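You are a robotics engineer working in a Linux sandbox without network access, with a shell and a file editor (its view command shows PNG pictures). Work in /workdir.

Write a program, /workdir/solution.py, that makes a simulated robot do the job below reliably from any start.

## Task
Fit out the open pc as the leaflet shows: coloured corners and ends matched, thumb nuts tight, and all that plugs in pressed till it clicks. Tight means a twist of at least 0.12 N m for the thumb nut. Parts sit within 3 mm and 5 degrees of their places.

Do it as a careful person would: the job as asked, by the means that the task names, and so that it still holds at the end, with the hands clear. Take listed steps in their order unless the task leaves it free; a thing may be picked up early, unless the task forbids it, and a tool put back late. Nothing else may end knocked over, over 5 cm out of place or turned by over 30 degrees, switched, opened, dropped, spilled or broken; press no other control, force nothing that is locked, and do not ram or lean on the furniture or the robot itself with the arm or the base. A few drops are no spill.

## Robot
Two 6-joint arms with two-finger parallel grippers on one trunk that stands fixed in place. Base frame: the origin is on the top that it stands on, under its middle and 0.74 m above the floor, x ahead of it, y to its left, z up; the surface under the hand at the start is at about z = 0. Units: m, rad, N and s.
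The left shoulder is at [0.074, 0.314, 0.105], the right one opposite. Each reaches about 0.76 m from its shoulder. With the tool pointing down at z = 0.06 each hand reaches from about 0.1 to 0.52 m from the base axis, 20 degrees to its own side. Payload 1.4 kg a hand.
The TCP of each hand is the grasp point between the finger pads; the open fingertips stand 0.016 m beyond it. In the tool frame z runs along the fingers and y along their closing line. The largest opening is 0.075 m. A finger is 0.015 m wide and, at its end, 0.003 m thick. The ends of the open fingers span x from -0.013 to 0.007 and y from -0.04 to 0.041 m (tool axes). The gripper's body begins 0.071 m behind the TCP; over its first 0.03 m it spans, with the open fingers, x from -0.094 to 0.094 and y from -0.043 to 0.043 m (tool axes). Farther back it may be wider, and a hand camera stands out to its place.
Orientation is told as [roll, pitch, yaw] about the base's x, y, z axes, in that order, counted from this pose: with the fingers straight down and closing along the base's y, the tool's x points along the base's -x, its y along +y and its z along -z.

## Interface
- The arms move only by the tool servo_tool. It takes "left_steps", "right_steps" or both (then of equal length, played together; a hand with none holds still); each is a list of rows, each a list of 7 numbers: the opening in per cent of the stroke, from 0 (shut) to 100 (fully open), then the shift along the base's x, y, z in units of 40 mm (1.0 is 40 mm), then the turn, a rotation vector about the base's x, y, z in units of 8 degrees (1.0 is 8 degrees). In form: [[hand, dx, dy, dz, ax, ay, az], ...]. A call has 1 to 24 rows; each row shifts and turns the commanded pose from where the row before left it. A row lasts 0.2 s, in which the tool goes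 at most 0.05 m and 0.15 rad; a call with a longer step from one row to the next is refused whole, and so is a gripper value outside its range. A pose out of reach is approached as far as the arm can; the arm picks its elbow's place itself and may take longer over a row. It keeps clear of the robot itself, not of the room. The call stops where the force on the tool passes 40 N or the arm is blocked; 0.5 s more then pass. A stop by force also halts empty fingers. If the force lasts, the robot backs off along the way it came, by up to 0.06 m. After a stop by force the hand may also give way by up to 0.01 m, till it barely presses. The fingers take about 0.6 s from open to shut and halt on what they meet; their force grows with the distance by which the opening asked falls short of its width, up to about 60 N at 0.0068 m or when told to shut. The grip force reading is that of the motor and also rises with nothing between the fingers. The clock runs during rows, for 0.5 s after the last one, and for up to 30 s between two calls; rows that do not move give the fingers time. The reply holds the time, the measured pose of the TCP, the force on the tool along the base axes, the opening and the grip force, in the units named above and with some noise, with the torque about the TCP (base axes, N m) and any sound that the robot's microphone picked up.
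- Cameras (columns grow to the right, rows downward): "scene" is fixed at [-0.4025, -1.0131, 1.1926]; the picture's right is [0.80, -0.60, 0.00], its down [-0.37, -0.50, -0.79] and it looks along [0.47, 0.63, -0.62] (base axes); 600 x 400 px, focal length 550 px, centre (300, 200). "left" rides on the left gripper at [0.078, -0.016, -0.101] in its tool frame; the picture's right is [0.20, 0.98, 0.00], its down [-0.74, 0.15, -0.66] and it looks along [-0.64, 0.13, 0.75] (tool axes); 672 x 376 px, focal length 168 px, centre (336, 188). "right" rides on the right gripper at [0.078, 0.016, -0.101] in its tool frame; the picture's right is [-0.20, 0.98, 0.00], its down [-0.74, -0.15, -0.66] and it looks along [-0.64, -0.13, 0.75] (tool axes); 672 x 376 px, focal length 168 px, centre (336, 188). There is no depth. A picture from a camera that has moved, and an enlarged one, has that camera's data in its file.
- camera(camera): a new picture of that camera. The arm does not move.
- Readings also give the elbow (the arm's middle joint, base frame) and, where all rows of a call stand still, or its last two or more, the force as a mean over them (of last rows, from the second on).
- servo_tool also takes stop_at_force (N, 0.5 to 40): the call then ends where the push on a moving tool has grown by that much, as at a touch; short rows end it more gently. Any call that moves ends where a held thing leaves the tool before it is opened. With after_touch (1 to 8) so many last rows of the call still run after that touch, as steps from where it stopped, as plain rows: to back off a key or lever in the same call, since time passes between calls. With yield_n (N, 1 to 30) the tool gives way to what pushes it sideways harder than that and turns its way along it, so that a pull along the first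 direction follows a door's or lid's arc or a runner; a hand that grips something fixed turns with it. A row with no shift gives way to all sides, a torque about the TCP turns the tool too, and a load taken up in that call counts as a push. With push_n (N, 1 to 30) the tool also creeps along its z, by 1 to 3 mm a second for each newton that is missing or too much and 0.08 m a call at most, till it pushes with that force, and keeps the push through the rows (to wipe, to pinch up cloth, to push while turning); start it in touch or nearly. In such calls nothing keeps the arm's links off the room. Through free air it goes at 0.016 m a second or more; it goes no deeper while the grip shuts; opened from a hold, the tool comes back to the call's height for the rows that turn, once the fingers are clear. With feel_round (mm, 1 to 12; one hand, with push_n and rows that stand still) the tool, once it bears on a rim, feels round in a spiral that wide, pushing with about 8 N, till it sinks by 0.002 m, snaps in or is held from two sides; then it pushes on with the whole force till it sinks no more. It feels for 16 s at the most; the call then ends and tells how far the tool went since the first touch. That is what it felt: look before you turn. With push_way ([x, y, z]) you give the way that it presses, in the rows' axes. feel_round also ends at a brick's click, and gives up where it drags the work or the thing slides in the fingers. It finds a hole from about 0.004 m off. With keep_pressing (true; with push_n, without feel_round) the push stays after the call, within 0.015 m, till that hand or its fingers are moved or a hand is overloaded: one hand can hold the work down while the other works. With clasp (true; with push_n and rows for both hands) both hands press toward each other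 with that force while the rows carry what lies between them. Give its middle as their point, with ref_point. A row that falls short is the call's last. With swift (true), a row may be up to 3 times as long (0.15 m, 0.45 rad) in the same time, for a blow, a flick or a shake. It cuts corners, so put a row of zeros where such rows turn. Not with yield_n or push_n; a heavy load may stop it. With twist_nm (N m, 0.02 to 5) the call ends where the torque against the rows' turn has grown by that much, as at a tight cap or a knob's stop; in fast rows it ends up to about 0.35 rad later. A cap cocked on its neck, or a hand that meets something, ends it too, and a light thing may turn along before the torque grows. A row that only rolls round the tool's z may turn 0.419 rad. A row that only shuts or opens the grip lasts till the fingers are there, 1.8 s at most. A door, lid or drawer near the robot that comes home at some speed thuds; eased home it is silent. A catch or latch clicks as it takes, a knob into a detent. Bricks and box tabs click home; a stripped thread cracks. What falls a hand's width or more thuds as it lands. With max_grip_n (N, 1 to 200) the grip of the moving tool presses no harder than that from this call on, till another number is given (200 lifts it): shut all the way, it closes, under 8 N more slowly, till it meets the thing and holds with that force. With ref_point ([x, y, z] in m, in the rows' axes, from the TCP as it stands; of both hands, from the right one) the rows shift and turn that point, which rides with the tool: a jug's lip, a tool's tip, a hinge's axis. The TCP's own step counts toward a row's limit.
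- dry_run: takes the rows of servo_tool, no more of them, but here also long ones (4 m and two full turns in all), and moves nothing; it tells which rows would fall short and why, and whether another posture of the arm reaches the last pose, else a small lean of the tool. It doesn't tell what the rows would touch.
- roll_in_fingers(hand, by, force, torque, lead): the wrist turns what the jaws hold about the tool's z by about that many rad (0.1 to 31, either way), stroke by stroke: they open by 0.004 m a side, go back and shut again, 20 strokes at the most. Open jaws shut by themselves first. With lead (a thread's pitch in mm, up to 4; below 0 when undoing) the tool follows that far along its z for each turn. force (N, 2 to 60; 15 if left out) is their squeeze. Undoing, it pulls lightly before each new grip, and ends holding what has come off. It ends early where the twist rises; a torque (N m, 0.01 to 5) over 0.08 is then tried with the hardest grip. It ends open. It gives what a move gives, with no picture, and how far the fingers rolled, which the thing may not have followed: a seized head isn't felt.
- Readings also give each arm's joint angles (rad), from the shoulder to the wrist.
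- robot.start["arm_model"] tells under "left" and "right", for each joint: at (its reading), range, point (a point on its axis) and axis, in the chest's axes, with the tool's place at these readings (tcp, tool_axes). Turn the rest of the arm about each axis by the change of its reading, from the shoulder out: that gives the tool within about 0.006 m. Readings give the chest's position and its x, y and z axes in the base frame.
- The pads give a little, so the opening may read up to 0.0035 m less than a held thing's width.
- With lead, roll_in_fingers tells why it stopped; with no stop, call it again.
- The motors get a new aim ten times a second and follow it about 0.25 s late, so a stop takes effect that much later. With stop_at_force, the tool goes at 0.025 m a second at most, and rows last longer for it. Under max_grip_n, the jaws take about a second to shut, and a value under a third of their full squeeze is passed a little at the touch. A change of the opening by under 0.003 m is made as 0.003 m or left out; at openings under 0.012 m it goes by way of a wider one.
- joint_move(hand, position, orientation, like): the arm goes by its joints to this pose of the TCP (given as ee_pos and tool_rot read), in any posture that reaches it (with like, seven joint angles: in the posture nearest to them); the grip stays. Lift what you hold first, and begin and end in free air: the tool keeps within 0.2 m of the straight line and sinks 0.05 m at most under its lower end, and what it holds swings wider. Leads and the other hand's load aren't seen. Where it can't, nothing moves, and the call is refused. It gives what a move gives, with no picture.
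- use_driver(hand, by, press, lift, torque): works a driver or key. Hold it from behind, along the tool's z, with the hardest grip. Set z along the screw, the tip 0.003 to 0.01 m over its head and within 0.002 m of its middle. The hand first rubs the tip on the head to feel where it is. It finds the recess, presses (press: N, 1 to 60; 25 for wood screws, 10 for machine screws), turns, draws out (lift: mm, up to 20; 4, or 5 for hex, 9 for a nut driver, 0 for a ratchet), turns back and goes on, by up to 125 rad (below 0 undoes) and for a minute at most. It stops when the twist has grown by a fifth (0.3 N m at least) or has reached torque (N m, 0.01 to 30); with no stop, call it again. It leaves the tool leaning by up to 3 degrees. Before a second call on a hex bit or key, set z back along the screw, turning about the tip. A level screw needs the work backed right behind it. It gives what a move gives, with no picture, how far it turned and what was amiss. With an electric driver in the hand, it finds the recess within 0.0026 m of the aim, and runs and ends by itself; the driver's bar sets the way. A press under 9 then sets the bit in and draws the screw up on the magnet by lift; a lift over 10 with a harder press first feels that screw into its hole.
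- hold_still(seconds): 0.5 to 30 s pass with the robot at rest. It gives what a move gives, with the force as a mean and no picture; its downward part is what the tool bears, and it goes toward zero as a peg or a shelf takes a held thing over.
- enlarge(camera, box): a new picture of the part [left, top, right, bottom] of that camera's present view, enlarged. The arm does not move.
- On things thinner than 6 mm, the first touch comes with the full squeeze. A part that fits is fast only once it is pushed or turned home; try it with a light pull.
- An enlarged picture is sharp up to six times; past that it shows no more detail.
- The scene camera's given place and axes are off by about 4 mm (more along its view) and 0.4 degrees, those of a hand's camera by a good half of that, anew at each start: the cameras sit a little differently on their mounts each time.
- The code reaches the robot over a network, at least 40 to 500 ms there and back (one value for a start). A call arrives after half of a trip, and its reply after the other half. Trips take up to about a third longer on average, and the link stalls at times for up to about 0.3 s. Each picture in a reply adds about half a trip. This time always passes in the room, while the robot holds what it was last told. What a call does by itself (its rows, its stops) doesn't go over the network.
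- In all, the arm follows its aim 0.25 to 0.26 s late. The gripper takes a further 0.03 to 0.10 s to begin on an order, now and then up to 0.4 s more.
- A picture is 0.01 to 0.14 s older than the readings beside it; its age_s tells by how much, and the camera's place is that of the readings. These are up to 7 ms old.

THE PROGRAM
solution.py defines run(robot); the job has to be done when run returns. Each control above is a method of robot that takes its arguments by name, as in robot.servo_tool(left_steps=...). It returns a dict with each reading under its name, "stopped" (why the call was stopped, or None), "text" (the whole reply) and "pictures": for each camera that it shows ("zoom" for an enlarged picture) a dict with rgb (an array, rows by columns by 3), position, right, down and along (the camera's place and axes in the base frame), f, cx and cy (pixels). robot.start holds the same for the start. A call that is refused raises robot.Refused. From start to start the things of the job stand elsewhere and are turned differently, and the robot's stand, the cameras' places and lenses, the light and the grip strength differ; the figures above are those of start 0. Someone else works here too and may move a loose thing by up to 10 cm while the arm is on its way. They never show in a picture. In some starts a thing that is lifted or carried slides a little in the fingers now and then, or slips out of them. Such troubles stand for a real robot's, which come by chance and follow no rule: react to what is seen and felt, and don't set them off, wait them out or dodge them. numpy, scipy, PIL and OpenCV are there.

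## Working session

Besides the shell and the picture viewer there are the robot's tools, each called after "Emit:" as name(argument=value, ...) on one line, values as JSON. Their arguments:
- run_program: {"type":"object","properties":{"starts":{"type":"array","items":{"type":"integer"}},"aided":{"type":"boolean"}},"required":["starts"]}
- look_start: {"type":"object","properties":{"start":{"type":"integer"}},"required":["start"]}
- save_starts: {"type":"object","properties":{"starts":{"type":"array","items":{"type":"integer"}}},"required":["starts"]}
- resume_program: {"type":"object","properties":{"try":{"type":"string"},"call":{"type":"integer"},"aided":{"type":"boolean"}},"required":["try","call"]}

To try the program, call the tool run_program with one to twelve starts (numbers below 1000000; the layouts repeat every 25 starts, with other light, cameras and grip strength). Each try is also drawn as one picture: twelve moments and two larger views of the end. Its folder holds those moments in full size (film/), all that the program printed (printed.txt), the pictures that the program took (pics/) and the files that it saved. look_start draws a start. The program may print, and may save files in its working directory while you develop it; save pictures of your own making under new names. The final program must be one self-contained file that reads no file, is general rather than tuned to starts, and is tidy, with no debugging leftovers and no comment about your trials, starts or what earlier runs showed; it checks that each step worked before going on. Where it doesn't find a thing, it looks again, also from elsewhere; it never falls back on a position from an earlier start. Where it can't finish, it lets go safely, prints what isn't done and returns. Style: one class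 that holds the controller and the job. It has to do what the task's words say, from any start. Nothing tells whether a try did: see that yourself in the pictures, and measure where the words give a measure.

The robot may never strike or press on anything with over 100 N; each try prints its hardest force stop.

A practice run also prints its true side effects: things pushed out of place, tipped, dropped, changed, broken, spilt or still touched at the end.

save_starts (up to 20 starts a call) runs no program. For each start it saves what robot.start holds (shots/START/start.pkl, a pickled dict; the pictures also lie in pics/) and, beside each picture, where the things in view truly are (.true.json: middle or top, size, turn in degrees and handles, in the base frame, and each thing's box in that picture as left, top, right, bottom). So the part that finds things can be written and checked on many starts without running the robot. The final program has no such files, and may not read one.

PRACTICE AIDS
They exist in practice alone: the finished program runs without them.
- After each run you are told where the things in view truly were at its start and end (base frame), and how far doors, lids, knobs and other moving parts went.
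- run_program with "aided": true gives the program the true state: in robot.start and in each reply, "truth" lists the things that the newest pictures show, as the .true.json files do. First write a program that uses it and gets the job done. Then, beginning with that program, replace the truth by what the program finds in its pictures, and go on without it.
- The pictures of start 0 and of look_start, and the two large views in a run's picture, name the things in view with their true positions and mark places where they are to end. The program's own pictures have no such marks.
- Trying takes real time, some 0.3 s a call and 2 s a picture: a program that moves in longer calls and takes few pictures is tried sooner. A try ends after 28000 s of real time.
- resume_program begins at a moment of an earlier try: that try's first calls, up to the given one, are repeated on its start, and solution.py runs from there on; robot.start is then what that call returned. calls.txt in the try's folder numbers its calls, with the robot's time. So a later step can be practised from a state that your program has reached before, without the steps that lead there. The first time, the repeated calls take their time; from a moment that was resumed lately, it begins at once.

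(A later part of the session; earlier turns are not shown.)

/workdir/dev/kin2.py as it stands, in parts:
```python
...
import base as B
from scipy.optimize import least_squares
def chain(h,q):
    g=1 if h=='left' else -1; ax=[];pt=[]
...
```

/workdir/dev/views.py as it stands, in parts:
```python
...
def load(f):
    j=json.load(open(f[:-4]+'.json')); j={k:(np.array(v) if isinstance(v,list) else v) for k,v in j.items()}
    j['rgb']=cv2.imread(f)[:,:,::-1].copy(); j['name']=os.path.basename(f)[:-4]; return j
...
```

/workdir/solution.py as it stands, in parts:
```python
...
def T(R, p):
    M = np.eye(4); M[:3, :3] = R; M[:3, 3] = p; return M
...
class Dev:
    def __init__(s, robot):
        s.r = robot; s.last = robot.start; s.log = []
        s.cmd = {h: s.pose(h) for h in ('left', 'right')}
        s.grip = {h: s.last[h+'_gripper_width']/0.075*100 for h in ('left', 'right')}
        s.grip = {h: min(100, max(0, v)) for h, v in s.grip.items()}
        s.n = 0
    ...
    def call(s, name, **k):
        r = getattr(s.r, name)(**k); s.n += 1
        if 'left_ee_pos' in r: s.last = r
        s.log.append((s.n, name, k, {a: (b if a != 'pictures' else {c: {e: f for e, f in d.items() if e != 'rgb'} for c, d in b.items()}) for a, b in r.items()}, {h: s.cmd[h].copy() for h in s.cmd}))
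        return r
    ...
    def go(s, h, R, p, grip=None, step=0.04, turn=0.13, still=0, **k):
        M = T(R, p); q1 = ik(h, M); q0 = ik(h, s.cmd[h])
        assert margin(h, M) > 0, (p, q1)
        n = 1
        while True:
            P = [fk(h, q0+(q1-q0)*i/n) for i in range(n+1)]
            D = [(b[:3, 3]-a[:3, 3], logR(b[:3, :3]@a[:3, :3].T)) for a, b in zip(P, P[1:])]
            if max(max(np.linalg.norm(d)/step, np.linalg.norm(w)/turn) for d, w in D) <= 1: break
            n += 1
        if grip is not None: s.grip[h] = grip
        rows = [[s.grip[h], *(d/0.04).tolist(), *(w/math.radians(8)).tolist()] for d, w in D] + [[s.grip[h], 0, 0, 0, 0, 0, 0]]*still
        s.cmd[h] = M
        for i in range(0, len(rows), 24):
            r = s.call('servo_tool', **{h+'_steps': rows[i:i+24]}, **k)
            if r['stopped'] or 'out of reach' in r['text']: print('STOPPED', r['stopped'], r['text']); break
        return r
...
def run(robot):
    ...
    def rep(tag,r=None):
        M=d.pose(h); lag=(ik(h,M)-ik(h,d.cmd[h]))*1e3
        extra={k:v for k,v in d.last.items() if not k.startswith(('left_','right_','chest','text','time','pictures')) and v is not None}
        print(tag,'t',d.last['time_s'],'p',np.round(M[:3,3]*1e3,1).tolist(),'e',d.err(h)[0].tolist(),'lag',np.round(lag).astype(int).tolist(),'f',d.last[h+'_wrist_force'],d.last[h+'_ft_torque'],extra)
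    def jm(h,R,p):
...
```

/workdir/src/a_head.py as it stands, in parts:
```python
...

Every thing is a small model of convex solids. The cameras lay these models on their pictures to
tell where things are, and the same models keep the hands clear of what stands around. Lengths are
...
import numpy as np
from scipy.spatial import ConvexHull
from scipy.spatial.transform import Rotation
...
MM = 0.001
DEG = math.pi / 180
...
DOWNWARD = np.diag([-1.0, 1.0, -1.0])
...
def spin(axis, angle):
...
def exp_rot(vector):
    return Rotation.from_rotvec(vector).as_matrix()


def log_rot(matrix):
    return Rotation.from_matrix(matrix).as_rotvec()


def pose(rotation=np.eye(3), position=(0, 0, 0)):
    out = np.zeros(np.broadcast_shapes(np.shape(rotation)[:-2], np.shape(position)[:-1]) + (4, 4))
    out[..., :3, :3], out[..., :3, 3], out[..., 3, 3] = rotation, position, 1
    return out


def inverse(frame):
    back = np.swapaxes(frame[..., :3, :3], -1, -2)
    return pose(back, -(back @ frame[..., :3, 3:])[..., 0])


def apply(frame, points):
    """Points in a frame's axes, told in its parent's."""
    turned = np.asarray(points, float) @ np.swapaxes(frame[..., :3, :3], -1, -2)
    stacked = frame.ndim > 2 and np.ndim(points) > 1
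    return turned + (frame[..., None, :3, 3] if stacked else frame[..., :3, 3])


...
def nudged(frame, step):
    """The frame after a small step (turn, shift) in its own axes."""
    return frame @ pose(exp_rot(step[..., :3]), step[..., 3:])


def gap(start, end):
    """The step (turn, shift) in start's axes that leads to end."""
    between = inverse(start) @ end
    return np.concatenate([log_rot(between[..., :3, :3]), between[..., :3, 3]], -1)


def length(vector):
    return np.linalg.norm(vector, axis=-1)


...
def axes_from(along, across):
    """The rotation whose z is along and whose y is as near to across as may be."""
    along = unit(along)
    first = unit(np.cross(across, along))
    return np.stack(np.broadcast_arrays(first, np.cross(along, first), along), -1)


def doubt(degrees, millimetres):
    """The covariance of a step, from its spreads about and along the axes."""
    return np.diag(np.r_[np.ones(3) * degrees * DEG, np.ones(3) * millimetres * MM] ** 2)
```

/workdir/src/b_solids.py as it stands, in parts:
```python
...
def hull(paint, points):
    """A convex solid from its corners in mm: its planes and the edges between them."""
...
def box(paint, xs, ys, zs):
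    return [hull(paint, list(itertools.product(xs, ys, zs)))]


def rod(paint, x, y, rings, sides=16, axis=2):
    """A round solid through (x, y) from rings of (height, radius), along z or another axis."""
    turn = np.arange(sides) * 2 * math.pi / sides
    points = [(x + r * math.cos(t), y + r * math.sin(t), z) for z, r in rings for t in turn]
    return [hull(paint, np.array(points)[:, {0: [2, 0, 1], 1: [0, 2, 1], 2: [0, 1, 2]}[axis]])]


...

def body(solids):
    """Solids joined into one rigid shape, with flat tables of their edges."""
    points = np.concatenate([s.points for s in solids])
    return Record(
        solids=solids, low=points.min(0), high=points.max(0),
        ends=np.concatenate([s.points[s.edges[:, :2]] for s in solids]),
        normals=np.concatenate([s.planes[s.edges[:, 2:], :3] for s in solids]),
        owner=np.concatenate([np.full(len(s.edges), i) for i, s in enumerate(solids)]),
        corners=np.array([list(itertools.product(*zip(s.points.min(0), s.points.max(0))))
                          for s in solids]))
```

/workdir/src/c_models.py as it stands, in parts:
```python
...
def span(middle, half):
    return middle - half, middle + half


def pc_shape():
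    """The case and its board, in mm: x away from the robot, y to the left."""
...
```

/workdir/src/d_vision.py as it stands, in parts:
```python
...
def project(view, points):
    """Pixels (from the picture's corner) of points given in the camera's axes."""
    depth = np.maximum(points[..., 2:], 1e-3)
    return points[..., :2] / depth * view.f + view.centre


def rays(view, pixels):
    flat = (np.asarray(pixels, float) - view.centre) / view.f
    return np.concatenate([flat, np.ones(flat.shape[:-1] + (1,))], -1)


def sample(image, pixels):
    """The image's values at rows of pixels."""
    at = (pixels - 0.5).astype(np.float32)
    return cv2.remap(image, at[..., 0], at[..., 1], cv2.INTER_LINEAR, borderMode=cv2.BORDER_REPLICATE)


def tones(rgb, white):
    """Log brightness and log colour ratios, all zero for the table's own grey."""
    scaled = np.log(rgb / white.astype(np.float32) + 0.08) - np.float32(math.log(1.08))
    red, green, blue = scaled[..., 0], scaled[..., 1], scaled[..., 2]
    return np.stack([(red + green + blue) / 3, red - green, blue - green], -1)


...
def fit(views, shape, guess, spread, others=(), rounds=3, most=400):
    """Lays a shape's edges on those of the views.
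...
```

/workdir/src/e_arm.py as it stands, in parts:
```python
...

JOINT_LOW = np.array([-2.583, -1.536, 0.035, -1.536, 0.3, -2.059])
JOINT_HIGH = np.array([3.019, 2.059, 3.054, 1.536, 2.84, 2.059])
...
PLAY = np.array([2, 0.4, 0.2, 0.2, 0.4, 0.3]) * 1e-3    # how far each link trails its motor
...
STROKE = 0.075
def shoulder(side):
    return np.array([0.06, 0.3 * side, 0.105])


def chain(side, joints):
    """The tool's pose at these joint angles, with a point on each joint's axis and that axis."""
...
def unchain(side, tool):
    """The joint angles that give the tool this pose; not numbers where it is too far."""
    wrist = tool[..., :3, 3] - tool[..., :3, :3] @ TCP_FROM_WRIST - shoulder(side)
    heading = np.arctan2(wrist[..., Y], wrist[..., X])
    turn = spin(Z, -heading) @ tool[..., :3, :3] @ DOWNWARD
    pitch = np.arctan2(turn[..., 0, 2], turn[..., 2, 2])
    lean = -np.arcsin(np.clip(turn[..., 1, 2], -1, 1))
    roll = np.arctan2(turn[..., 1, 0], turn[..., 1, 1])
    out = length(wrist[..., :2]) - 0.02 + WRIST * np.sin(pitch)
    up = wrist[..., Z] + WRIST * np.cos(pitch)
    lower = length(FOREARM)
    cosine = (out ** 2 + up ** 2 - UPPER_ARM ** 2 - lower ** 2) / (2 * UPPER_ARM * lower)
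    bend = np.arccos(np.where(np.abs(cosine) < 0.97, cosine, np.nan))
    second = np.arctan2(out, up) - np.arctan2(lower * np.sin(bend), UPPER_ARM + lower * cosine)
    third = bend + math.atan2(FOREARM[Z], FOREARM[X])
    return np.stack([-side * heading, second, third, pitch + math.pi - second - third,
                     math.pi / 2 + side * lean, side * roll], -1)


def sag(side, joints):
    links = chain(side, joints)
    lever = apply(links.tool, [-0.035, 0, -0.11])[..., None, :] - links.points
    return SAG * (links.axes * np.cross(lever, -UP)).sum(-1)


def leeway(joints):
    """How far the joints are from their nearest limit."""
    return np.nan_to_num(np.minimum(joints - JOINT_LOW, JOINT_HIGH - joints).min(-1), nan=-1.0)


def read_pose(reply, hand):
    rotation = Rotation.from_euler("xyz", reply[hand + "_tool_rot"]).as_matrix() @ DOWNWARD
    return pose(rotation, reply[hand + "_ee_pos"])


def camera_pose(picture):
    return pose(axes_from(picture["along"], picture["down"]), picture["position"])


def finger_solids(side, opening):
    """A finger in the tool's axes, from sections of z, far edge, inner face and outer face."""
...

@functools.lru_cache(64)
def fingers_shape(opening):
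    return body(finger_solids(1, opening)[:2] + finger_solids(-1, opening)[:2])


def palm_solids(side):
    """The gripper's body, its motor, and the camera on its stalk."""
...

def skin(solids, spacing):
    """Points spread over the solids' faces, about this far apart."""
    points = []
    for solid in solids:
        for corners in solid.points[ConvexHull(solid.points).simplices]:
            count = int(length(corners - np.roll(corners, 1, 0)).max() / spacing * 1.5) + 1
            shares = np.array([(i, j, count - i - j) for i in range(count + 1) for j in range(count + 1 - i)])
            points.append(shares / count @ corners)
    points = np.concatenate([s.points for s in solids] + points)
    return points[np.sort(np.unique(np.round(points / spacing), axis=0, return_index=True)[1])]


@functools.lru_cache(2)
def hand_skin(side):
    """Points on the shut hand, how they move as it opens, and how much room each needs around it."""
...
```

```bash
cd /workdir; python3 - <<'E'
s=open('src/e_arm.py').read()
s=s.replace("JOINT_LOW = np.array([-2.583, -1.536, 0.035,","JOINT_LOW = np.array([-2.583, -1.536, 0.45,")
s=s.replace("np.arccos(np.where(np.abs(cosine) < 0.97, cosine, np.nan))","np.arccos(np.clip(cosine, -1, 1))").replace("lower * cosine)","lower * np.cos(bend))")
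s=s.replace("; not numbers where it is too far.","; beyond their limits where it is out of reach.")
s=s.replace("np.nan_to_num(np.minimum(joints - JOINT_LOW, JOINT_HIGH - joints).min(-1), nan=-1.0)","np.minimum(joints - JOINT_LOW, JOINT_HIGH - joints).min(-1)")
open('src/e_arm.py','w').write(s)
s=open('src/d_vision.py').read()
s=s.replace("    return cv2.remap(image, at[..., 0], at[..., 1], cv2.INTER_LINEAR, borderMode=cv2.BORDER_REPLICATE)","    values = cv2.remap(image, at[..., 0], at[..., 1], cv2.INTER_LINEAR, borderMode=cv2.BORDER_REPLICATE)\n    return values.astype(np.float32)")
open('src/d_vision.py','w').write(s)
s=open('src/a_head.py').read()
s=s.replace("from scipy.spatial import ConvexHull","from scipy.optimize import least_squares\nfrom scipy.spatial import ConvexHull")
open('src/a_head.py','w').write(s)
E
cat > src/f_map.py <<'E'

# ---------------------------------------------------------------- room to move

CELL = 2 * MM
MAP_LOW = np.array([-0.2, -0.9])
MAP_SIZE = np.array([510, 950])
GROWTH = np.array([0, 1, 2, 3, 5, 7, 10, 14, 20, 28])
ASIDE = np.r_[0, GROWTH[1:] + GROWTH[:-1]].astype(np.float32) * np.float32(CELL / 2)


def relief(scene, ground):
    """The heights over the table of the ground and the scene, widened by each number of cells in GROWTH."""
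    top = np.zeros(MAP_SIZE, np.int16)
    solids = [apply(frame, solid.points) for shape, frame in scene for solid in shape.solids]
    for points in sorted(solids, key=lambda p: p[:, Z].max()):
        cells = np.int32(((points[:, :2] - MAP_LOW) / CELL - 0.5) * 16)[:, ::-1]
        cv2.fillConvexPoly(top, cv2.convexHull(cells.copy()), int(points[:, Z].max() * 1e4), shift=4)
    levels = [np.maximum(top, np.int16(ground * 1e4))]
    for step in np.diff(GROWTH):
        levels.append(cv2.dilate(levels[-1], cv2.getStructuringElement(cv2.MORPH_ELLIPSE, (2 * step + 1,) * 2)))
    return np.stack(levels, -1)


def room_over(levels, points, steep=1.0):
    """How far points are from the relief, with heights counted steep times; below 0 inside it."""
    cells = np.clip(((points[..., :2] - MAP_LOW) / CELL).astype(int), 0, MAP_SIZE - 1)
    above = points[..., 2:].astype(np.float32) - levels[cells[..., 0], cells[..., 1]] * np.float32(1e-4)
    rise = np.maximum(above, 0) * np.float32(steep)[..., None]
    return np.where(above[..., 0] < 0, above[..., 0], np.sqrt((rise * rise + ASIDE * ASIDE).min(-1)))


def room_beside(solids, points):
    """How far points are from the nearest of these solids, at least."""
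    planes = np.concatenate([s.planes for s in solids]).astype(np.float32)
    starts = np.cumsum([0] + [len(s.planes) for s in solids[:-1]])
    heights = planes[:, :3] @ points.reshape(-1, 3).T.astype(np.float32) + planes[:, 3:]
    return np.min([block.max(0) for block in np.split(heights, starts[1:])], 0).reshape(points.shape[:-1])


def room_along(start, end, points):
    """How far points are from the line between start and end."""
    way = end - start
    share = np.clip(((points - start) * way).sum(-1) / (way * way).sum(-1), 0, 1)
    return length(points - start - share[..., None] * way)
E
cat > src/g_robot.py <<'E'

# ---------------------------------------------------------------- the job

class Trouble(Exception):
    """A step did not go as planned."""


class Assembler:
    """Drives both arms, keeps track of the things on the table and fits the parts into the PC."""

    def __init__(self, robot):
        self.robot = robot
        self.random = np.random.default_rng(0)
        self.arms = [Record(name=name, side=side, offsets=np.zeros(6), play=np.zeros(6), load=None, opening=STROKE,
                            joints=unchain(side, read_pose(robot.start, name)), white=None)
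                     for name, side in (("left", 1), ("right", -1))]
        self.note(robot.start)
        for arm in self.arms:
            arm.aim = read_pose(robot.start, arm.name)
            arm.given_mount = arm.mount = inverse(arm.aim) @ camera_pose(robot.start["pictures"][arm.name])
        self.stand = np.eye(4)
        self.pc = Record(shape=pc_shape(), pose=None)
        self.things = []
        self.ground = np.zeros(MAP_SIZE, np.float32)
        self.levels = None

    # ------------------------------------------------------------ where the arms are

    def note(self, reply):
        """Takes in the readings of a reply."""
        for arm in self.arms:
            joints = unchain(arm.side, read_pose(reply, arm.name))
            arm.play = np.clip(arm.play - (joints - arm.joints), -PLAY, PLAY)
            arm.joints = joints
            arm.width = reply[arm.name + "_gripper_width"]
            arm.force = np.array(reply[arm.name + "_wrist_force"])
            arm.torque = np.array(reply[arm.name + "_ft_torque"])
        return reply

    def other(self, arm):
        return self.arms[arm is self.arms[0]]

    def links(self, arm, joints):
        """Where the arm truly is at these readings."""
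        joints = joints + arm.offsets
        links = chain(arm.side, joints + sag(arm.side, joints))
        return Record(tool=self.stand @ links.tool, points=apply(self.stand, links.points))

    def tool(self, arm):
        return self.links(arm, arm.joints + arm.play).tool

    def solve(self, arm, tool):
        """The readings at which the tool truly has this pose."""
        joints = unchain(arm.side, inverse(self.stand) @ tool)
        return joints - sag(arm.side, joints) - arm.offsets

    def reach(self, arm, joints):
        return np.minimum(leeway(joints), leeway(joints + arm.offsets))

    def scene(self, without=()):
        """The shapes and poses of all that is known to rest on the table or in the PC."""
        held = [arm.load.part for arm in self.arms if arm.load]
        return [(thing.shape, thing.pose) for thing in [self.pc] + self.things
                if thing.pose is not None and not any(thing is t for t in [*without, *held])]

    def chart(self, *without):
        self.levels = relief(self.scene(without), self.ground)

    def room(self, arm, joints, opening, load=None, company=True):
        """The least distance of the arm and its load from all else, at each row of joints."""
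        links = self.links(arm, joints)
        hand = hand_skin(arm.side)
        points = apply(links.tool, hand.points + hand.opens * opening)
        room = (room_over(self.levels, points, np.where(hand.room > 0, 1, 2.5)) - hand.room).min(-1)
        _, upper, elbow, pitch, wrist, _ = np.moveaxis(links.points[..., None, :], -3, 0)
        limbs = np.concatenate([elbow + k * (pitch - elbow) for k in np.linspace(0, 1, 6)] + [wrist], -2)
        room = np.minimum(room, room_over(self.levels, limbs).min(-1) - 0.04)
        rough = points[..., hand.room > 3 * MM, :]
        if load:
            carried = apply(links.tool @ load.pose, load.part.shape.skin)
            room = np.minimum(room, room_over(self.levels, carried).min(-1))
            rough = np.concatenate([rough, carried], -2)
        room = np.minimum(room, room_along(upper, elbow, rough).min(-1) - 0.04)
        if company:
            room = np.minimum(room, self.room_from(self.other(arm), np.concatenate([points, rough], -2), limbs))
        return room

    def room_from(self, arm, points, limbs):
        """The least distance of each row of points, and of limbs around them, from this arm."""
        links = self.links(arm, arm.joints)
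        joints = np.r_[links.points[1:5], [apply(links.tool, [-0.044, 0, -0.1])]]
        bones = list(zip(joints, joints[1:]))
        room = np.min([room_along(a, b, limbs).min(-1) - 0.09 for a, b in bones]
                      + [room_along(a, b, points[..., ::5, :]).min(-1) - 0.055 for a, b in bones[:3]], 0)
        near = length(points[:, 0] - links.tool[:3, 3]) < 0.35
        if near.any():
            local = apply(inverse(links.tool), points[near])
            beside = room_beside(hand_solids(arm.side, round(arm.width, 3)), local)
            if arm.load:
                beside = np.minimum(beside, room_beside(arm.load.part.shape.bulk, apply(inverse(arm.load.pose), local)))
            room[near] = np.minimum(room[near], beside.min(-1))
        return room

    # ------------------------------------------------------------ moving

    def send(self, arm, aims, rest=0, **options):
        """Commands these read poses, a row each; gives the reply of the last call."""
        aims = np.concatenate([[arm.aim], aims, np.repeat([aims[-1] if len(aims) else arm.aim], rest, 0)])
        turns = log_rot(aims[1:, :3, :3] @ np.swapaxes(aims[:-1, :3, :3], 1, 2)) / (8 * DEG)
        shifts = np.diff(aims[:, :3, 3], axis=0) / 0.04
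        rows = np.c_[np.full(len(turns), arm.opening / STROKE * 100), shifts, turns]
        for first in range(0, len(rows), 24):
            batch = aims[first:first + 25]
            reply = self.note(self.robot.servo_tool(**{arm.name + "_steps": rows[first:first + 24].tolist()}, **options))
            reply["short"] = any("out of reach" in key for key in reply)
            arm.aim = batch[-1]
            if reply["stopped"] or reply["short"]:
                arm.aim = chain(arm.side, arm.joints).tool
                break
        return reply

    def glide(self, arm, waypoints, pace=1.0, rest=0, **options):
        """Moves through these joint angles, easing in and out."""
        corners = np.r_[[unchain(arm.side, arm.aim)], waypoints]
        dense = np.concatenate([np.linspace(a, b, 20, endpoint=False) for a, b in zip(corners, corners[1:])]
                               + [corners[-1:]])
        tools = chain(arm.side, dense).tool
        steps = gap(tools[:-1], tools[1:])
        effort = np.r_[0, np.cumsum(np.maximum(length(steps[:, :3]) / 0.135, length(steps[:, 3:]) / 0.045) + 1e-9)]
        count = max(1, math.ceil(effort[-1] / pace + min(1.5, effort[-1])))
        speeds = np.minimum(1, np.minimum(np.arange(count) + 0.8, count - np.arange(count) - 0.3) / 2)
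        speeds = np.minimum(speeds * effort[-1] / speeds.sum(), 1)
        marks = np.cumsum(speeds)
        if marks[-1] < effort[-1] - 1e-6:
            marks = np.linspace(0, effort[-1], count + 1)[1:]
        joints = np.stack([np.interp(marks, effort, column) for column in dense.T], -1)
        reply = self.send(arm, chain(arm.side, joints).tool, rest, **options)
        if reply["short"] or (reply["stopped"] and not options):
            raise Trouble(f"the {arm.name} arm was held up: {reply['stopped'] or 'out of reach'}")
        return reply

    def anchor(self, arm):
        """Sets the command to where the hand is, in free air, so that it is known from here on."""
        here = chain(arm.side, arm.joints).tool
        angles = Rotation.from_matrix(here[:3, :3] @ DOWNWARD).as_euler("xyz")
        try:
            self.note(self.robot.joint_move(hand=arm.name, position=here[:3, 3].tolist(), orientation=angles.tolist(),
                                            like=np.insert(arm.joints, 2, 0).tolist()))
            arm.aim = here
        except self.robot.Refused:
            pass

    def route(self, arm, goal):
        """Waypoints from here to these joint angles that keep the arm clear, or None."""
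        start, opening = arm.joints, max(arm.opening, arm.width) if not arm.load else arm.width
        ends = self.room(arm, np.array([start, goal]), opening, arm.load)
        tips = chain(arm.side, np.array([start, goal])).tool[:, :3, 3]

        def clear(a, b):
            joints = np.linspace(a, b, int(np.abs((b - a) * [2, 2, 2, 1.5, 1, 0.6]).max() / 0.07) + 3)
            away = length(chain(arm.side, joints).tool[:, None, :3, 3] - tips)
            needed = np.minimum(0.022, (ends - 2 * MM + 0.2 * away).min(1))
            return self.reach(arm, b) > min(0.01, self.reach(arm, goal) - 1e-3) and (
                self.room(arm, joints, opening, arm.load) >= needed).all()

        if clear(start, goal):
            return [goal]
        lifts = [np.array([0, -up, back, -0.3 * back, 0, 0]) for up, back in ((0.15, 0), (0.3, 0.15), (0.45, 0.4))]
        lifts += [self.random.normal([0, -0.3, 0.1, -0.2, 0, 0], [0.15, 0.2, 0.3, 0.2, 0.2, 0.1]) for _ in range(14)]
        leaving, arriving = [start], [goal]
        for lift in lifts:
            if clear(start, start + lift):
                leaving.append(start + lift)
                for via in arriving:
                    if clear(start + lift, via):
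                        return [start + lift, via, goal]
            if self.reach(arm, goal + lift) > 0.01 and clear(goal + lift, goal):
                arriving.append(goal + lift)
                for via in leaving:
                    if clear(via, goal + lift):
                        return [via, goal + lift, goal]
        return None

    def travel(self, arm, goal, rest=0):
        waypoints = self.route(arm, goal)
        if waypoints is None:
            raise Trouble(f"no clear way for the {arm.name} arm")
        self.glide(arm, waypoints, rest=rest)

    def posture(self, arm, heading, radius, height, tilt):
        """Joint angles with the hand at this radius and heading (outward is positive) from its shoulder."""
        turn = spin(Z, arm.side * heading)
        place = shoulder(arm.side) * [1, 1, 0] + turn @ [radius, 0, height]
        return unchain(arm.side, pose(turn @ spin(Y, -tilt) @ DOWNWARD, place))

    def park(self, arm):
        goal = self.posture(arm, 0.7, 0.18, 0.24, 0.45)
        if np.abs(goal - arm.joints).max() > 0.1:
            self.travel(arm, goal)

    def grip(self, arm, opening, **options):
        arm.opening = float(np.clip(opening, 0, STROKE))
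        return self.send(arm, np.zeros((0, 4, 4)), 1, **options)

    # ------------------------------------------------------------ looking

    def picture(self, arm, middle, zoom):
        """An enlarged picture from this hand, around a pixel of its whole view."""
        whole = self.robot.start["pictures"][arm.name]
        size = np.array(whole["rgb"].shape[1::-1])
        half = size / 2 / np.clip(zoom, 1.01, 6)
        middle = np.clip(middle, half + 0.01, size - half - 0.01)
        shot = self.robot.enlarge(camera=arm.name, box=[*(middle - half), *(middle + half)])["pictures"]["zoom"]
        joints = unchain(arm.side, camera_pose(shot) @ inverse(arm.given_mount)) + arm.play
        tool = self.links(arm, joints).tool
        return Record(arm=arm, joints=joints, tool=tool, pose=tool @ arm.mount, opening=round(arm.width, 4),
                      rgb=cv2.GaussianBlur(np.asarray(shot["rgb"], np.uint8), (0, 0), 0.7), white=arm.white,
                      f=shot["f"], centre=np.array([shot["cx"], shot["cy"]]), size=size)

    def lens(self, arm):
        whole = self.robot.start["pictures"][arm.name]
        return Record(f=whole["f"], centre=np.array([whole["cx"], whole["cy"]]),
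                      size=np.array(whole["rgb"].shape[1::-1]))

    def look_at(self, arm, points, spare=0.0):
        """A picture from this hand that holds these points, with some m to spare around them."""
        lens = self.lens(arm)
        local = apply(inverse(self.tool(arm) @ arm.mount), points)
        pixels = np.clip(project(lens, local), 0, lens.size)
        extent = np.ptp(pixels, axis=0) + 2 * spare * lens.f / np.median(local[:, Z])
        return self.picture(arm, (pixels.min(0) + pixels.max(0)) / 2, (lens.size / np.maximum(extent, 1)).min())

    def viewpoints(self, arm, target, distances, count=600):
        """Joint angles, spread at random, from which the hand's camera sees the target past its fingers."""
        draw = lambda low, high: self.random.uniform(low, high, count)
        heading, rise = draw(-math.pi, math.pi), np.arcsin(draw(0.35, 1))
        ray = -np.stack([np.cos(rise) * np.cos(heading), np.cos(rise) * np.sin(heading), np.sin(rise)], -1)
        in_camera = axes_from([0, -0.55, 1], [0, 1, 0])
        turn = axes_from(ray, self.random.normal(size=(count, 3))) @ in_camera.T
        joints = self.solve(arm, pose(turn, target - ray * draw(*distances)[:, None]) @ inverse(arm.mount))
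        return joints[(self.reach(arm, joints) > 0.08) & (np.abs(joints[:, 4] - math.pi / 2) < 0.8)]
E
cat > src/h_calib.py <<'E'

    # ------------------------------------------------------------ getting to know the robot and the room

    def wake(self):
        """Lifts both hands away from the table and learns how their cameras sit and see."""
        self.ground = relief([(fixtures_shape(), np.eye(4))], self.ground)[..., 0] * np.float32(1e-4)
        self.chart()
        for arm in self.arms:
            ready = self.posture(arm, 0, 0.24, 0.24, 0.45)
            self.glide(arm, [arm.joints + [0, -0.3, 0.2, 0, 0, 0], ready])
            self.anchor(arm)
            self.note(self.robot.hold_still(seconds=1.0))
            whole = self.robot.camera(camera=arm.name)["pictures"][arm.name]
            arm.given_mount = arm.mount = inverse(chain(arm.side, arm.joints).tool) @ camera_pose(whole)
        return [view for arm in self.arms for view in self.sweep(arm, 0.24, 0.24, 0.45, (0.6, -0.1, -0.8))]

    def sweep(self, arm, radius, height, tilt, headings):
        """Pictures of the table from a ring of postures."""
        views = []
        for heading in headings:
            goal = self.posture(arm, heading, radius, height, tilt)
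            if self.room(arm, goal[None], arm.opening)[0] > 0.03 and self.route(arm, goal):
                self.travel(arm, goal, rest=1)
                size = self.lens(arm).size
                views += [self.picture(arm, size * [column, 0.25], 2) for column in (0.28, 0.72)]
        self.park(arm)
        return views

    def find_pc(self, views):
        """Finds the PC roughly, from its large green board."""
        boards = []
        for view in views:
            tone = tones(view.rgb, view.white)
            green = cv2.morphologyEx(np.uint8((tone[..., 1] < -0.25) & (tone[..., 2] < -0.12)), cv2.MORPH_CLOSE,
                                     np.ones((7, 7)))
            rows, columns = np.nonzero(green[::4, ::4])
            boards.append(on_level(view, 4.0 * np.c_[columns, rows], 0.012))
        cells = np.int32((np.concatenate(boards)[:, :2] - MAP_LOW) / 0.01)
        cells = cells[(cells >= 0).all(1) & (cells < MAP_SIZE // 5).all(1)]
        seen = np.zeros(MAP_SIZE // 5, np.float32)
        seen[cells[:, 0], cells[:, 1]] = 1
        crowd = cv2.GaussianBlur(cv2.blur(seen, (19, 19)), (0, 0), 2)
        middle = np.r_[MAP_LOW + (np.array(np.unravel_index(crowd.argmax(), crowd.shape)) + 0.5) * 0.01, 0]
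        best = Record(found=0)
        for heading in (0, 0.2, -0.2, 0.4, -0.4, 0.6, -0.6):
            guess = pose(spin(Z, heading), middle - spin(Z, heading) @ [0, 0.04, 0])
            for view in sorted(views, key=lambda v: -shown(v, apply(guess, self.pc.shape.skin)))[:3]:
                result = fit([view], self.pc.shape, guess, doubt(3, 14), self.fingers(view), rounds=5)
                best = max(best, result, key=lambda r: r.found)
            if best.found > 0.3:
                self.pc.pose = pose(spin(Z, math.atan2(best.pose[1, 0], best.pose[0, 0])), best.pose[:3, 3] * [1, 1, 0])
                return
        raise Trouble("the PC was not found")

    def fingers(self, view):
        return [(fingers_shape(view.opening), view.tool)]

    def calibrate(self):
        """Looks at the PC from all round to learn how far the readings are off."""
        keep_off = (body(box("any", (-400, 125), (-1000, 1000), (0, 90)) + box("any", (125, 500), (-1000, 1000), (0, 400))),
                    self.pc.pose)
        self.levels = relief([keep_off], self.ground)
        sightings, tips = [], []
        for arm in self.arms:
            distance = length(self.pc.pose[:3, 3] - shoulder(arm.side))
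            options = self.viewpoints(arm, self.pc.pose[:3, 3], (0.18, max(0.3, distance - 0.1)), 4000)[:200]
            options = options[self.room(arm, options, arm.opening) > 0.03]
            chosen = [options[0]]
            while len(chosen) < 10:
                spread = length((options[:, None] - np.array(chosen)) * [2.5, 2, 1.5, 1.5, 1.5, 0.6]).min(1)
                chosen.append(options[spread.argmax()])
            while chosen:
                goal = chosen.pop(np.abs(np.array(chosen) - arm.joints).max(1).argmin())
                if self.route(arm, goal) is None:
                    continue
                self.travel(arm, goal, rest=2)
                view = self.look_at(arm, apply(self.pc.pose, 0.8 * self.pc.shape.skin))
                result = fit([view], self.pc.shape, self.pc.pose, doubt(2.5, 10), self.fingers(view), 6, 700)
                if result.found > 0.25:
                    sightings.append((view, inverse(view.pose) @ result.pose, result.information))
                if len(chosen) % 3 == 0:
                    tips.append(self.look_at(arm, apply(self.tool(arm), [[0, y, 0] for y in (-0.045, 0.045)]), 0.012))
                if len(sightings) > 1:
                    self.adjust(sightings, tips if not chosen else [])
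            self.park(arm)
        self.adjust(sightings, tips)
        if min(sum(view.arm is arm for view, *_ in sightings) for arm in self.arms) < 5:
            raise Trouble("the PC could not be seen well enough")
        self.chart()

    def adjust(self, sightings, tips):
        """Fits the stand's lean, the PC's place, the joints' offsets and the cameras' mounts to what was seen."""
        mounts = []
        for arm in self.arms:
            own = [Record(**{**vars(view), "pose": arm.given_mount}) for view in tips if view.arm is arm]
            result = fit(own, fingers_shape(round(arm.width, 4)), np.eye(4), doubt(0.3, 2.5), rounds=5)
            if result.found > 0.2:
                mounts.append((arm, inverse(arm.given_mount) @ result.pose, root(result.information, doubt(0.3, 0.3))))
        weights = [root(information, doubt(0.05, 0.25)) for *_, information in sightings]
        start = self.pc.pose
        spreads = np.r_[0.015, 0.015, 0.004, 0.1, 0.05, 0.05, np.tile([0.04] * 6 + [0.004] * 3 + [0.0025] * 3, 2)]

        def misfit(values):
            self.stand = pose(exp_rot([*values[:2], 0]), [0, 0, values[2]])
            self.pc.pose = start @ pose(spin(Z, values[3]), [*values[4:6], 0])
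            out = [values / spreads]
            for arm, own in zip(self.arms, values[6:].reshape(2, 12)):
                arm.offsets, arm.mount = own[:6], nudged(arm.given_mount, own[6:])
                mine = [k for k, (view, *_) in enumerate(sightings) if view.arm is arm]
                if mine:
                    tools = self.links(arm, np.array([sightings[k][0].joints for k in mine])).tool
                    steps = gap(tools @ arm.mount @ np.array([sightings[k][1] for k in mine]), self.pc.pose)
                    out += [weights[k] @ step for k, step in zip(mine, steps)]
            return np.concatenate(out + [weight @ gap(arm.mount @ seen, np.eye(4)) for arm, seen, weight in mounts])

        self.misfit = misfit(least_squares(misfit, 0 * spreads, x_scale=spreads, loss="soft_l1", f_scale=3, max_nfev=30).x)
E
cat >> src/d_vision.py <<'E'


def root(information, floor):
    """Weights for a step, from what is known of it and the least doubt that remains."""
    return np.linalg.cholesky(np.linalg.inv(np.linalg.inv(information + np.eye(6)) + floor)).T


def on_level(view, pixels, height):
    """Where the rays of these pixels reach this height."""
    direction = rays(view, pixels) @ view.pose[:3, :3].T
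    return view.pose[:3, 3] + direction * (height - view.pose[2, 3]) / np.minimum(direction[:, 2:], -1e-3)


def shown(view, points):
    """The share of these points that lie in the view."""
    pixels = project(view, apply(inverse(view.pose), points))
    return ((pixels > 0) & (pixels < view.size)).all(-1).mean(-1)


def table_colour(views):
    """The colour in which a camera shows the grey table."""
    colours = np.concatenate([view.rgb[::6, ::6].reshape(-1, 3) for view in views]).astype(np.float32)
    white = np.median(colours, 0)
    for brightness, colour in ((0.8, 0.15), (0.5, 0.08), (0.4, 0.05)):
        tone = tones(colours, white)
        white = np.median(colours[(np.abs(tone[:, 0]) < brightness) & (length(tone[:, 1:]) < colour)], 0)
    return white
E
python3 - <<'E'
s=open('/workdir/src/e_arm.py').read()
i=s.index('def skin(');j=s.index('@functools.lru_cache(2)')
skin=s[i:j]; s=s[:i]+'''@functools.lru_cache(64)
def hand_solids(side, opening):
    return finger_solids(1, opening) + finger_solids(-1, opening) + palm_solids(side)


'''+s[j:]
s+='''

def fixtures_shape():
    """What belongs to the robot and stands on the table: the arms' feet and the camera mast."""
    solids = rod("any", 0, 0, [(0, 50), (75, 50)]) + box("any", (-200, 15), (-25, 25), (0, 600))
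    for y in (-300, 300):
        solids += rod("any", 60, y, [(0, 45), (145, 45)]) + box("any", (22, 98), span(y, 102), (0, 6))
    return body(solids)
'''
open('/workdir/src/e_arm.py','w').write(s)
s=open('/workdir/src/b_solids.py').read()
s=s.replace('def body(solids):',skin+'def body(solids):')
s=s.replace("solids=solids, low=points.min(0), high=points.max(0),","solids=solids, low=low, high=high, middle=(low + high) / 2,\n        bulk=bulk, skin=skin(bulk, max(6 * MM, length(high - low) / 16)),")
s=s.replace('''    points = np.concatenate([s.points for s in solids])
    return Record(''','''    points = np.concatenate([s.points for s in solids])
    low, high = points.min(0), points.max(0)
    bulk = [hull("any", points / MM)]
    return Record(''')
open('/workdir/src/b_solids.py','w').write(s)
E
cat > exp/s1.py <<'E'


def run(robot):
    import pickle,time
    a=Assembler(robot); log=[]; truth={}
    pic=a.picture
    def picture(arm,m,z):
        v=pic(arm,m,z); log.append(v); v.tag=a.tag; return v
    a.picture=picture
    en=robot.enlarge
    class R:
        def __getattr__(s,k): return getattr(robot,k)
        def enlarge(s,**k):
            r=en(**k)
            for t in (r.get('truth') or []):
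                for kk in [kk for kk in truth if kk[0]==t['name'] and np.linalg.norm(np.subtract(kk[1],t['centre']))<0.01]: del truth[kk]
                truth[(t['name'],tuple(t['centre']))]=t
            return r
    a.robot=R()
    try:
        a.tag='first'; views=a.wake()
        for arm in a.arms: arm.white=table_colour([v for v in views if v.arm is arm])
        for v in views: v.white=v.arm.white
        a.find_pc(views); a.tag='calib'; a.calibrate()
        print('pc',a.pc.pose[:2,3].round(4),round(math.degrees(a.pc.pose[1,0]),2),'stand',(gap(np.eye(4),a.stand)*1e3).round(1),'rms',a.misfit[30:].std().round(2),len(a.misfit),[arm.white for arm in a.arms],time.process_time())
        keep=(body(box('any',(135,500),(-1000,1000),(0,300))),a.pc.pose)
        a.levels=relief([keep],a.ground)
        for arm in a.arms:
            a.tag='near'; a.sweep(arm,0.17,0.2,0.25,(1.4,0.5,-0.4,-1.2))
            a.tag='far'; a.sweep(arm,0.36,0.22,0.55,(1.1,0.4,-0.3,-0.9))
        a.tag='close'; a.levels=relief([keep,(body(box('any',(-400,500),(-1000,1000),(0,80))),a.pc.pose)],a.ground); done=set()
        for (n,c),t in list(truth.items()):
            if 'key' in n or 'pad' in n or n=='open pc' or n in done: continue
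            done.add(n); arm=a.arms[c[1]<0]; a.park(a.other(arm))
            o=a.viewpoints(arm,np.array(c),(0.17,0.26),1500)[:60]; o=o[a.room(arm,o,arm.opening)>0.02]
            if len(o)<3: continue
            eye=(a.links(arm,o).tool@arm.mount)[:,:3,3]; ch=[int(np.abs(o-arm.joints).max(1).argmin())]
            for k in range(2): ch.append(int(length(eye[:,None]-eye[ch]).min(1).argmax()))
            for k in ch:
                if a.route(arm,o[k]) is None: continue
                a.travel(arm,o[k],rest=2); a.tag='close '+n; a.look_at(arm,np.array([c]),length(np.array(t['size']))/2+0.006)
    finally:
        out=[]
        for v in log:
            tool=a.links(v.arm,v.joints).tool; out.append(dict(tag=v.tag,hand=v.arm.name,joints=v.joints,tool=tool,pose=tool@v.arm.mount,opening=v.opening,white=v.arm.white))
        pickle.dump(dict(views=out,truth=list(truth.values()),pc=a.pc.pose,stand=a.stand,arms=[(arm.offsets,arm.mount,arm.given_mount) for arm in a.arms]),open('log.pkl','wb'))
E
cat > mk.sh <<'E'
#!/bin/sh
cd /workdir; cat src/*.py $1 > solution.py; python3 -m py_compile solution.py
E
chmod +x mk.sh; ./mk.sh exp/s1.py
```

```text
(no output)
```

Emit:
run_program(starts=[14], aided=true)

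```text
start 14: the program ran to its end; ended at 313 s after 195 calls; force stops 0; side effects: none; picture: runs/012_start14/film.png
truly, at the start (base frame, m): processor middle [0.273, 0.132, 0.023], turned -89.0 degrees; large heat sink middle [0.122, 0.136, 0.018], turned -18.0 degrees; power supply middle [0.473, 0.12, 0.028], turned -24.0 degrees; thumb nut middle [0.109, 0.015, 0.008], turned 2.0 degrees; thumb nut middle [0.158, 0.235, 0.008], turned 56.0 degrees; thumb nut middle [0.396, 0.136, 0.008], turned 92.0 degrees; thumb nut middle [0.151, 0.277, 0.008], turned -119.0 degrees; red cooler fan middle [0.405, 0.004, 0.008], turned 33.0 degrees; small heat sink middle [0.534, 0.017, 0.01], turned -4.0 degrees; memory module middle [0.198, 0.72, 0.029], turned -111.0 degrees; memory module middle [0.239, 0.704, 0.029], turned -111.0 degrees; graphics card middle [0.511, 0.473, 0.008], turned -90.0 degrees; network card middle [0.161, 0.433, 0.006], turned -65.0 degrees; disk drive middle [0.373, 0.652, 0.046], turned -111.0 degrees; disk drive middle [0.416, 0.635, 0.046], turned -111.0 degrees; number pad middle [0.366, -0.29, 0.008], turned -90.0 degrees
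truly, at the end (base frame, m): large heat sink middle [0.122, 0.136, 0.018], turned -18.0 degrees; power supply middle [0.473, 0.12, 0.028], turned -24.0 degrees; thumb nut middle [0.158, 0.235, 0.008], turned 56.0 degrees; thumb nut middle [0.396, 0.136, 0.008], turned 92.0 degrees; thumb nut middle [0.151, 0.277, 0.008], turned -119.0 degrees; red cooler fan middle [0.405, 0.004, 0.008], turned 33.0 degrees; small heat sink middle [0.534, 0.017, 0.01], turned -4.0 degrees; memory module middle [0.198, 0.72, 0.029], turned -111.0 degrees; memory module middle [0.239, 0.704, 0.029], turned -111.0 degrees; graphics card middle [0.511, 0.473, 0.008], turned -90.0 degrees; network card middle [0.161, 0.433, 0.006], turned -65.0 degrees; disk drive middle [0.373, 0.652, 0.046], turned -111.0 degrees; disk drive middle [0.416, 0.635, 0.046], turned -111.0 degrees; slotted foam holder middle [0.308, 0.677, 0.014], turned -111.0 degrees; open pc middle [0.368, 0.37, 0.02], turned -90.0 degrees; number pad middle [0.366, -0.29, 0.008], turned -90.0 degrees
pc [0.3541 0.385 ] 2.01 stand [ -0.8 -14.9   0.    0.    0.   -0.7] rms 1.25 162 [array([154., 151., 146.], dtype=float32), array([162., 153., 145.], dtype=float32)] 9.061069158
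```

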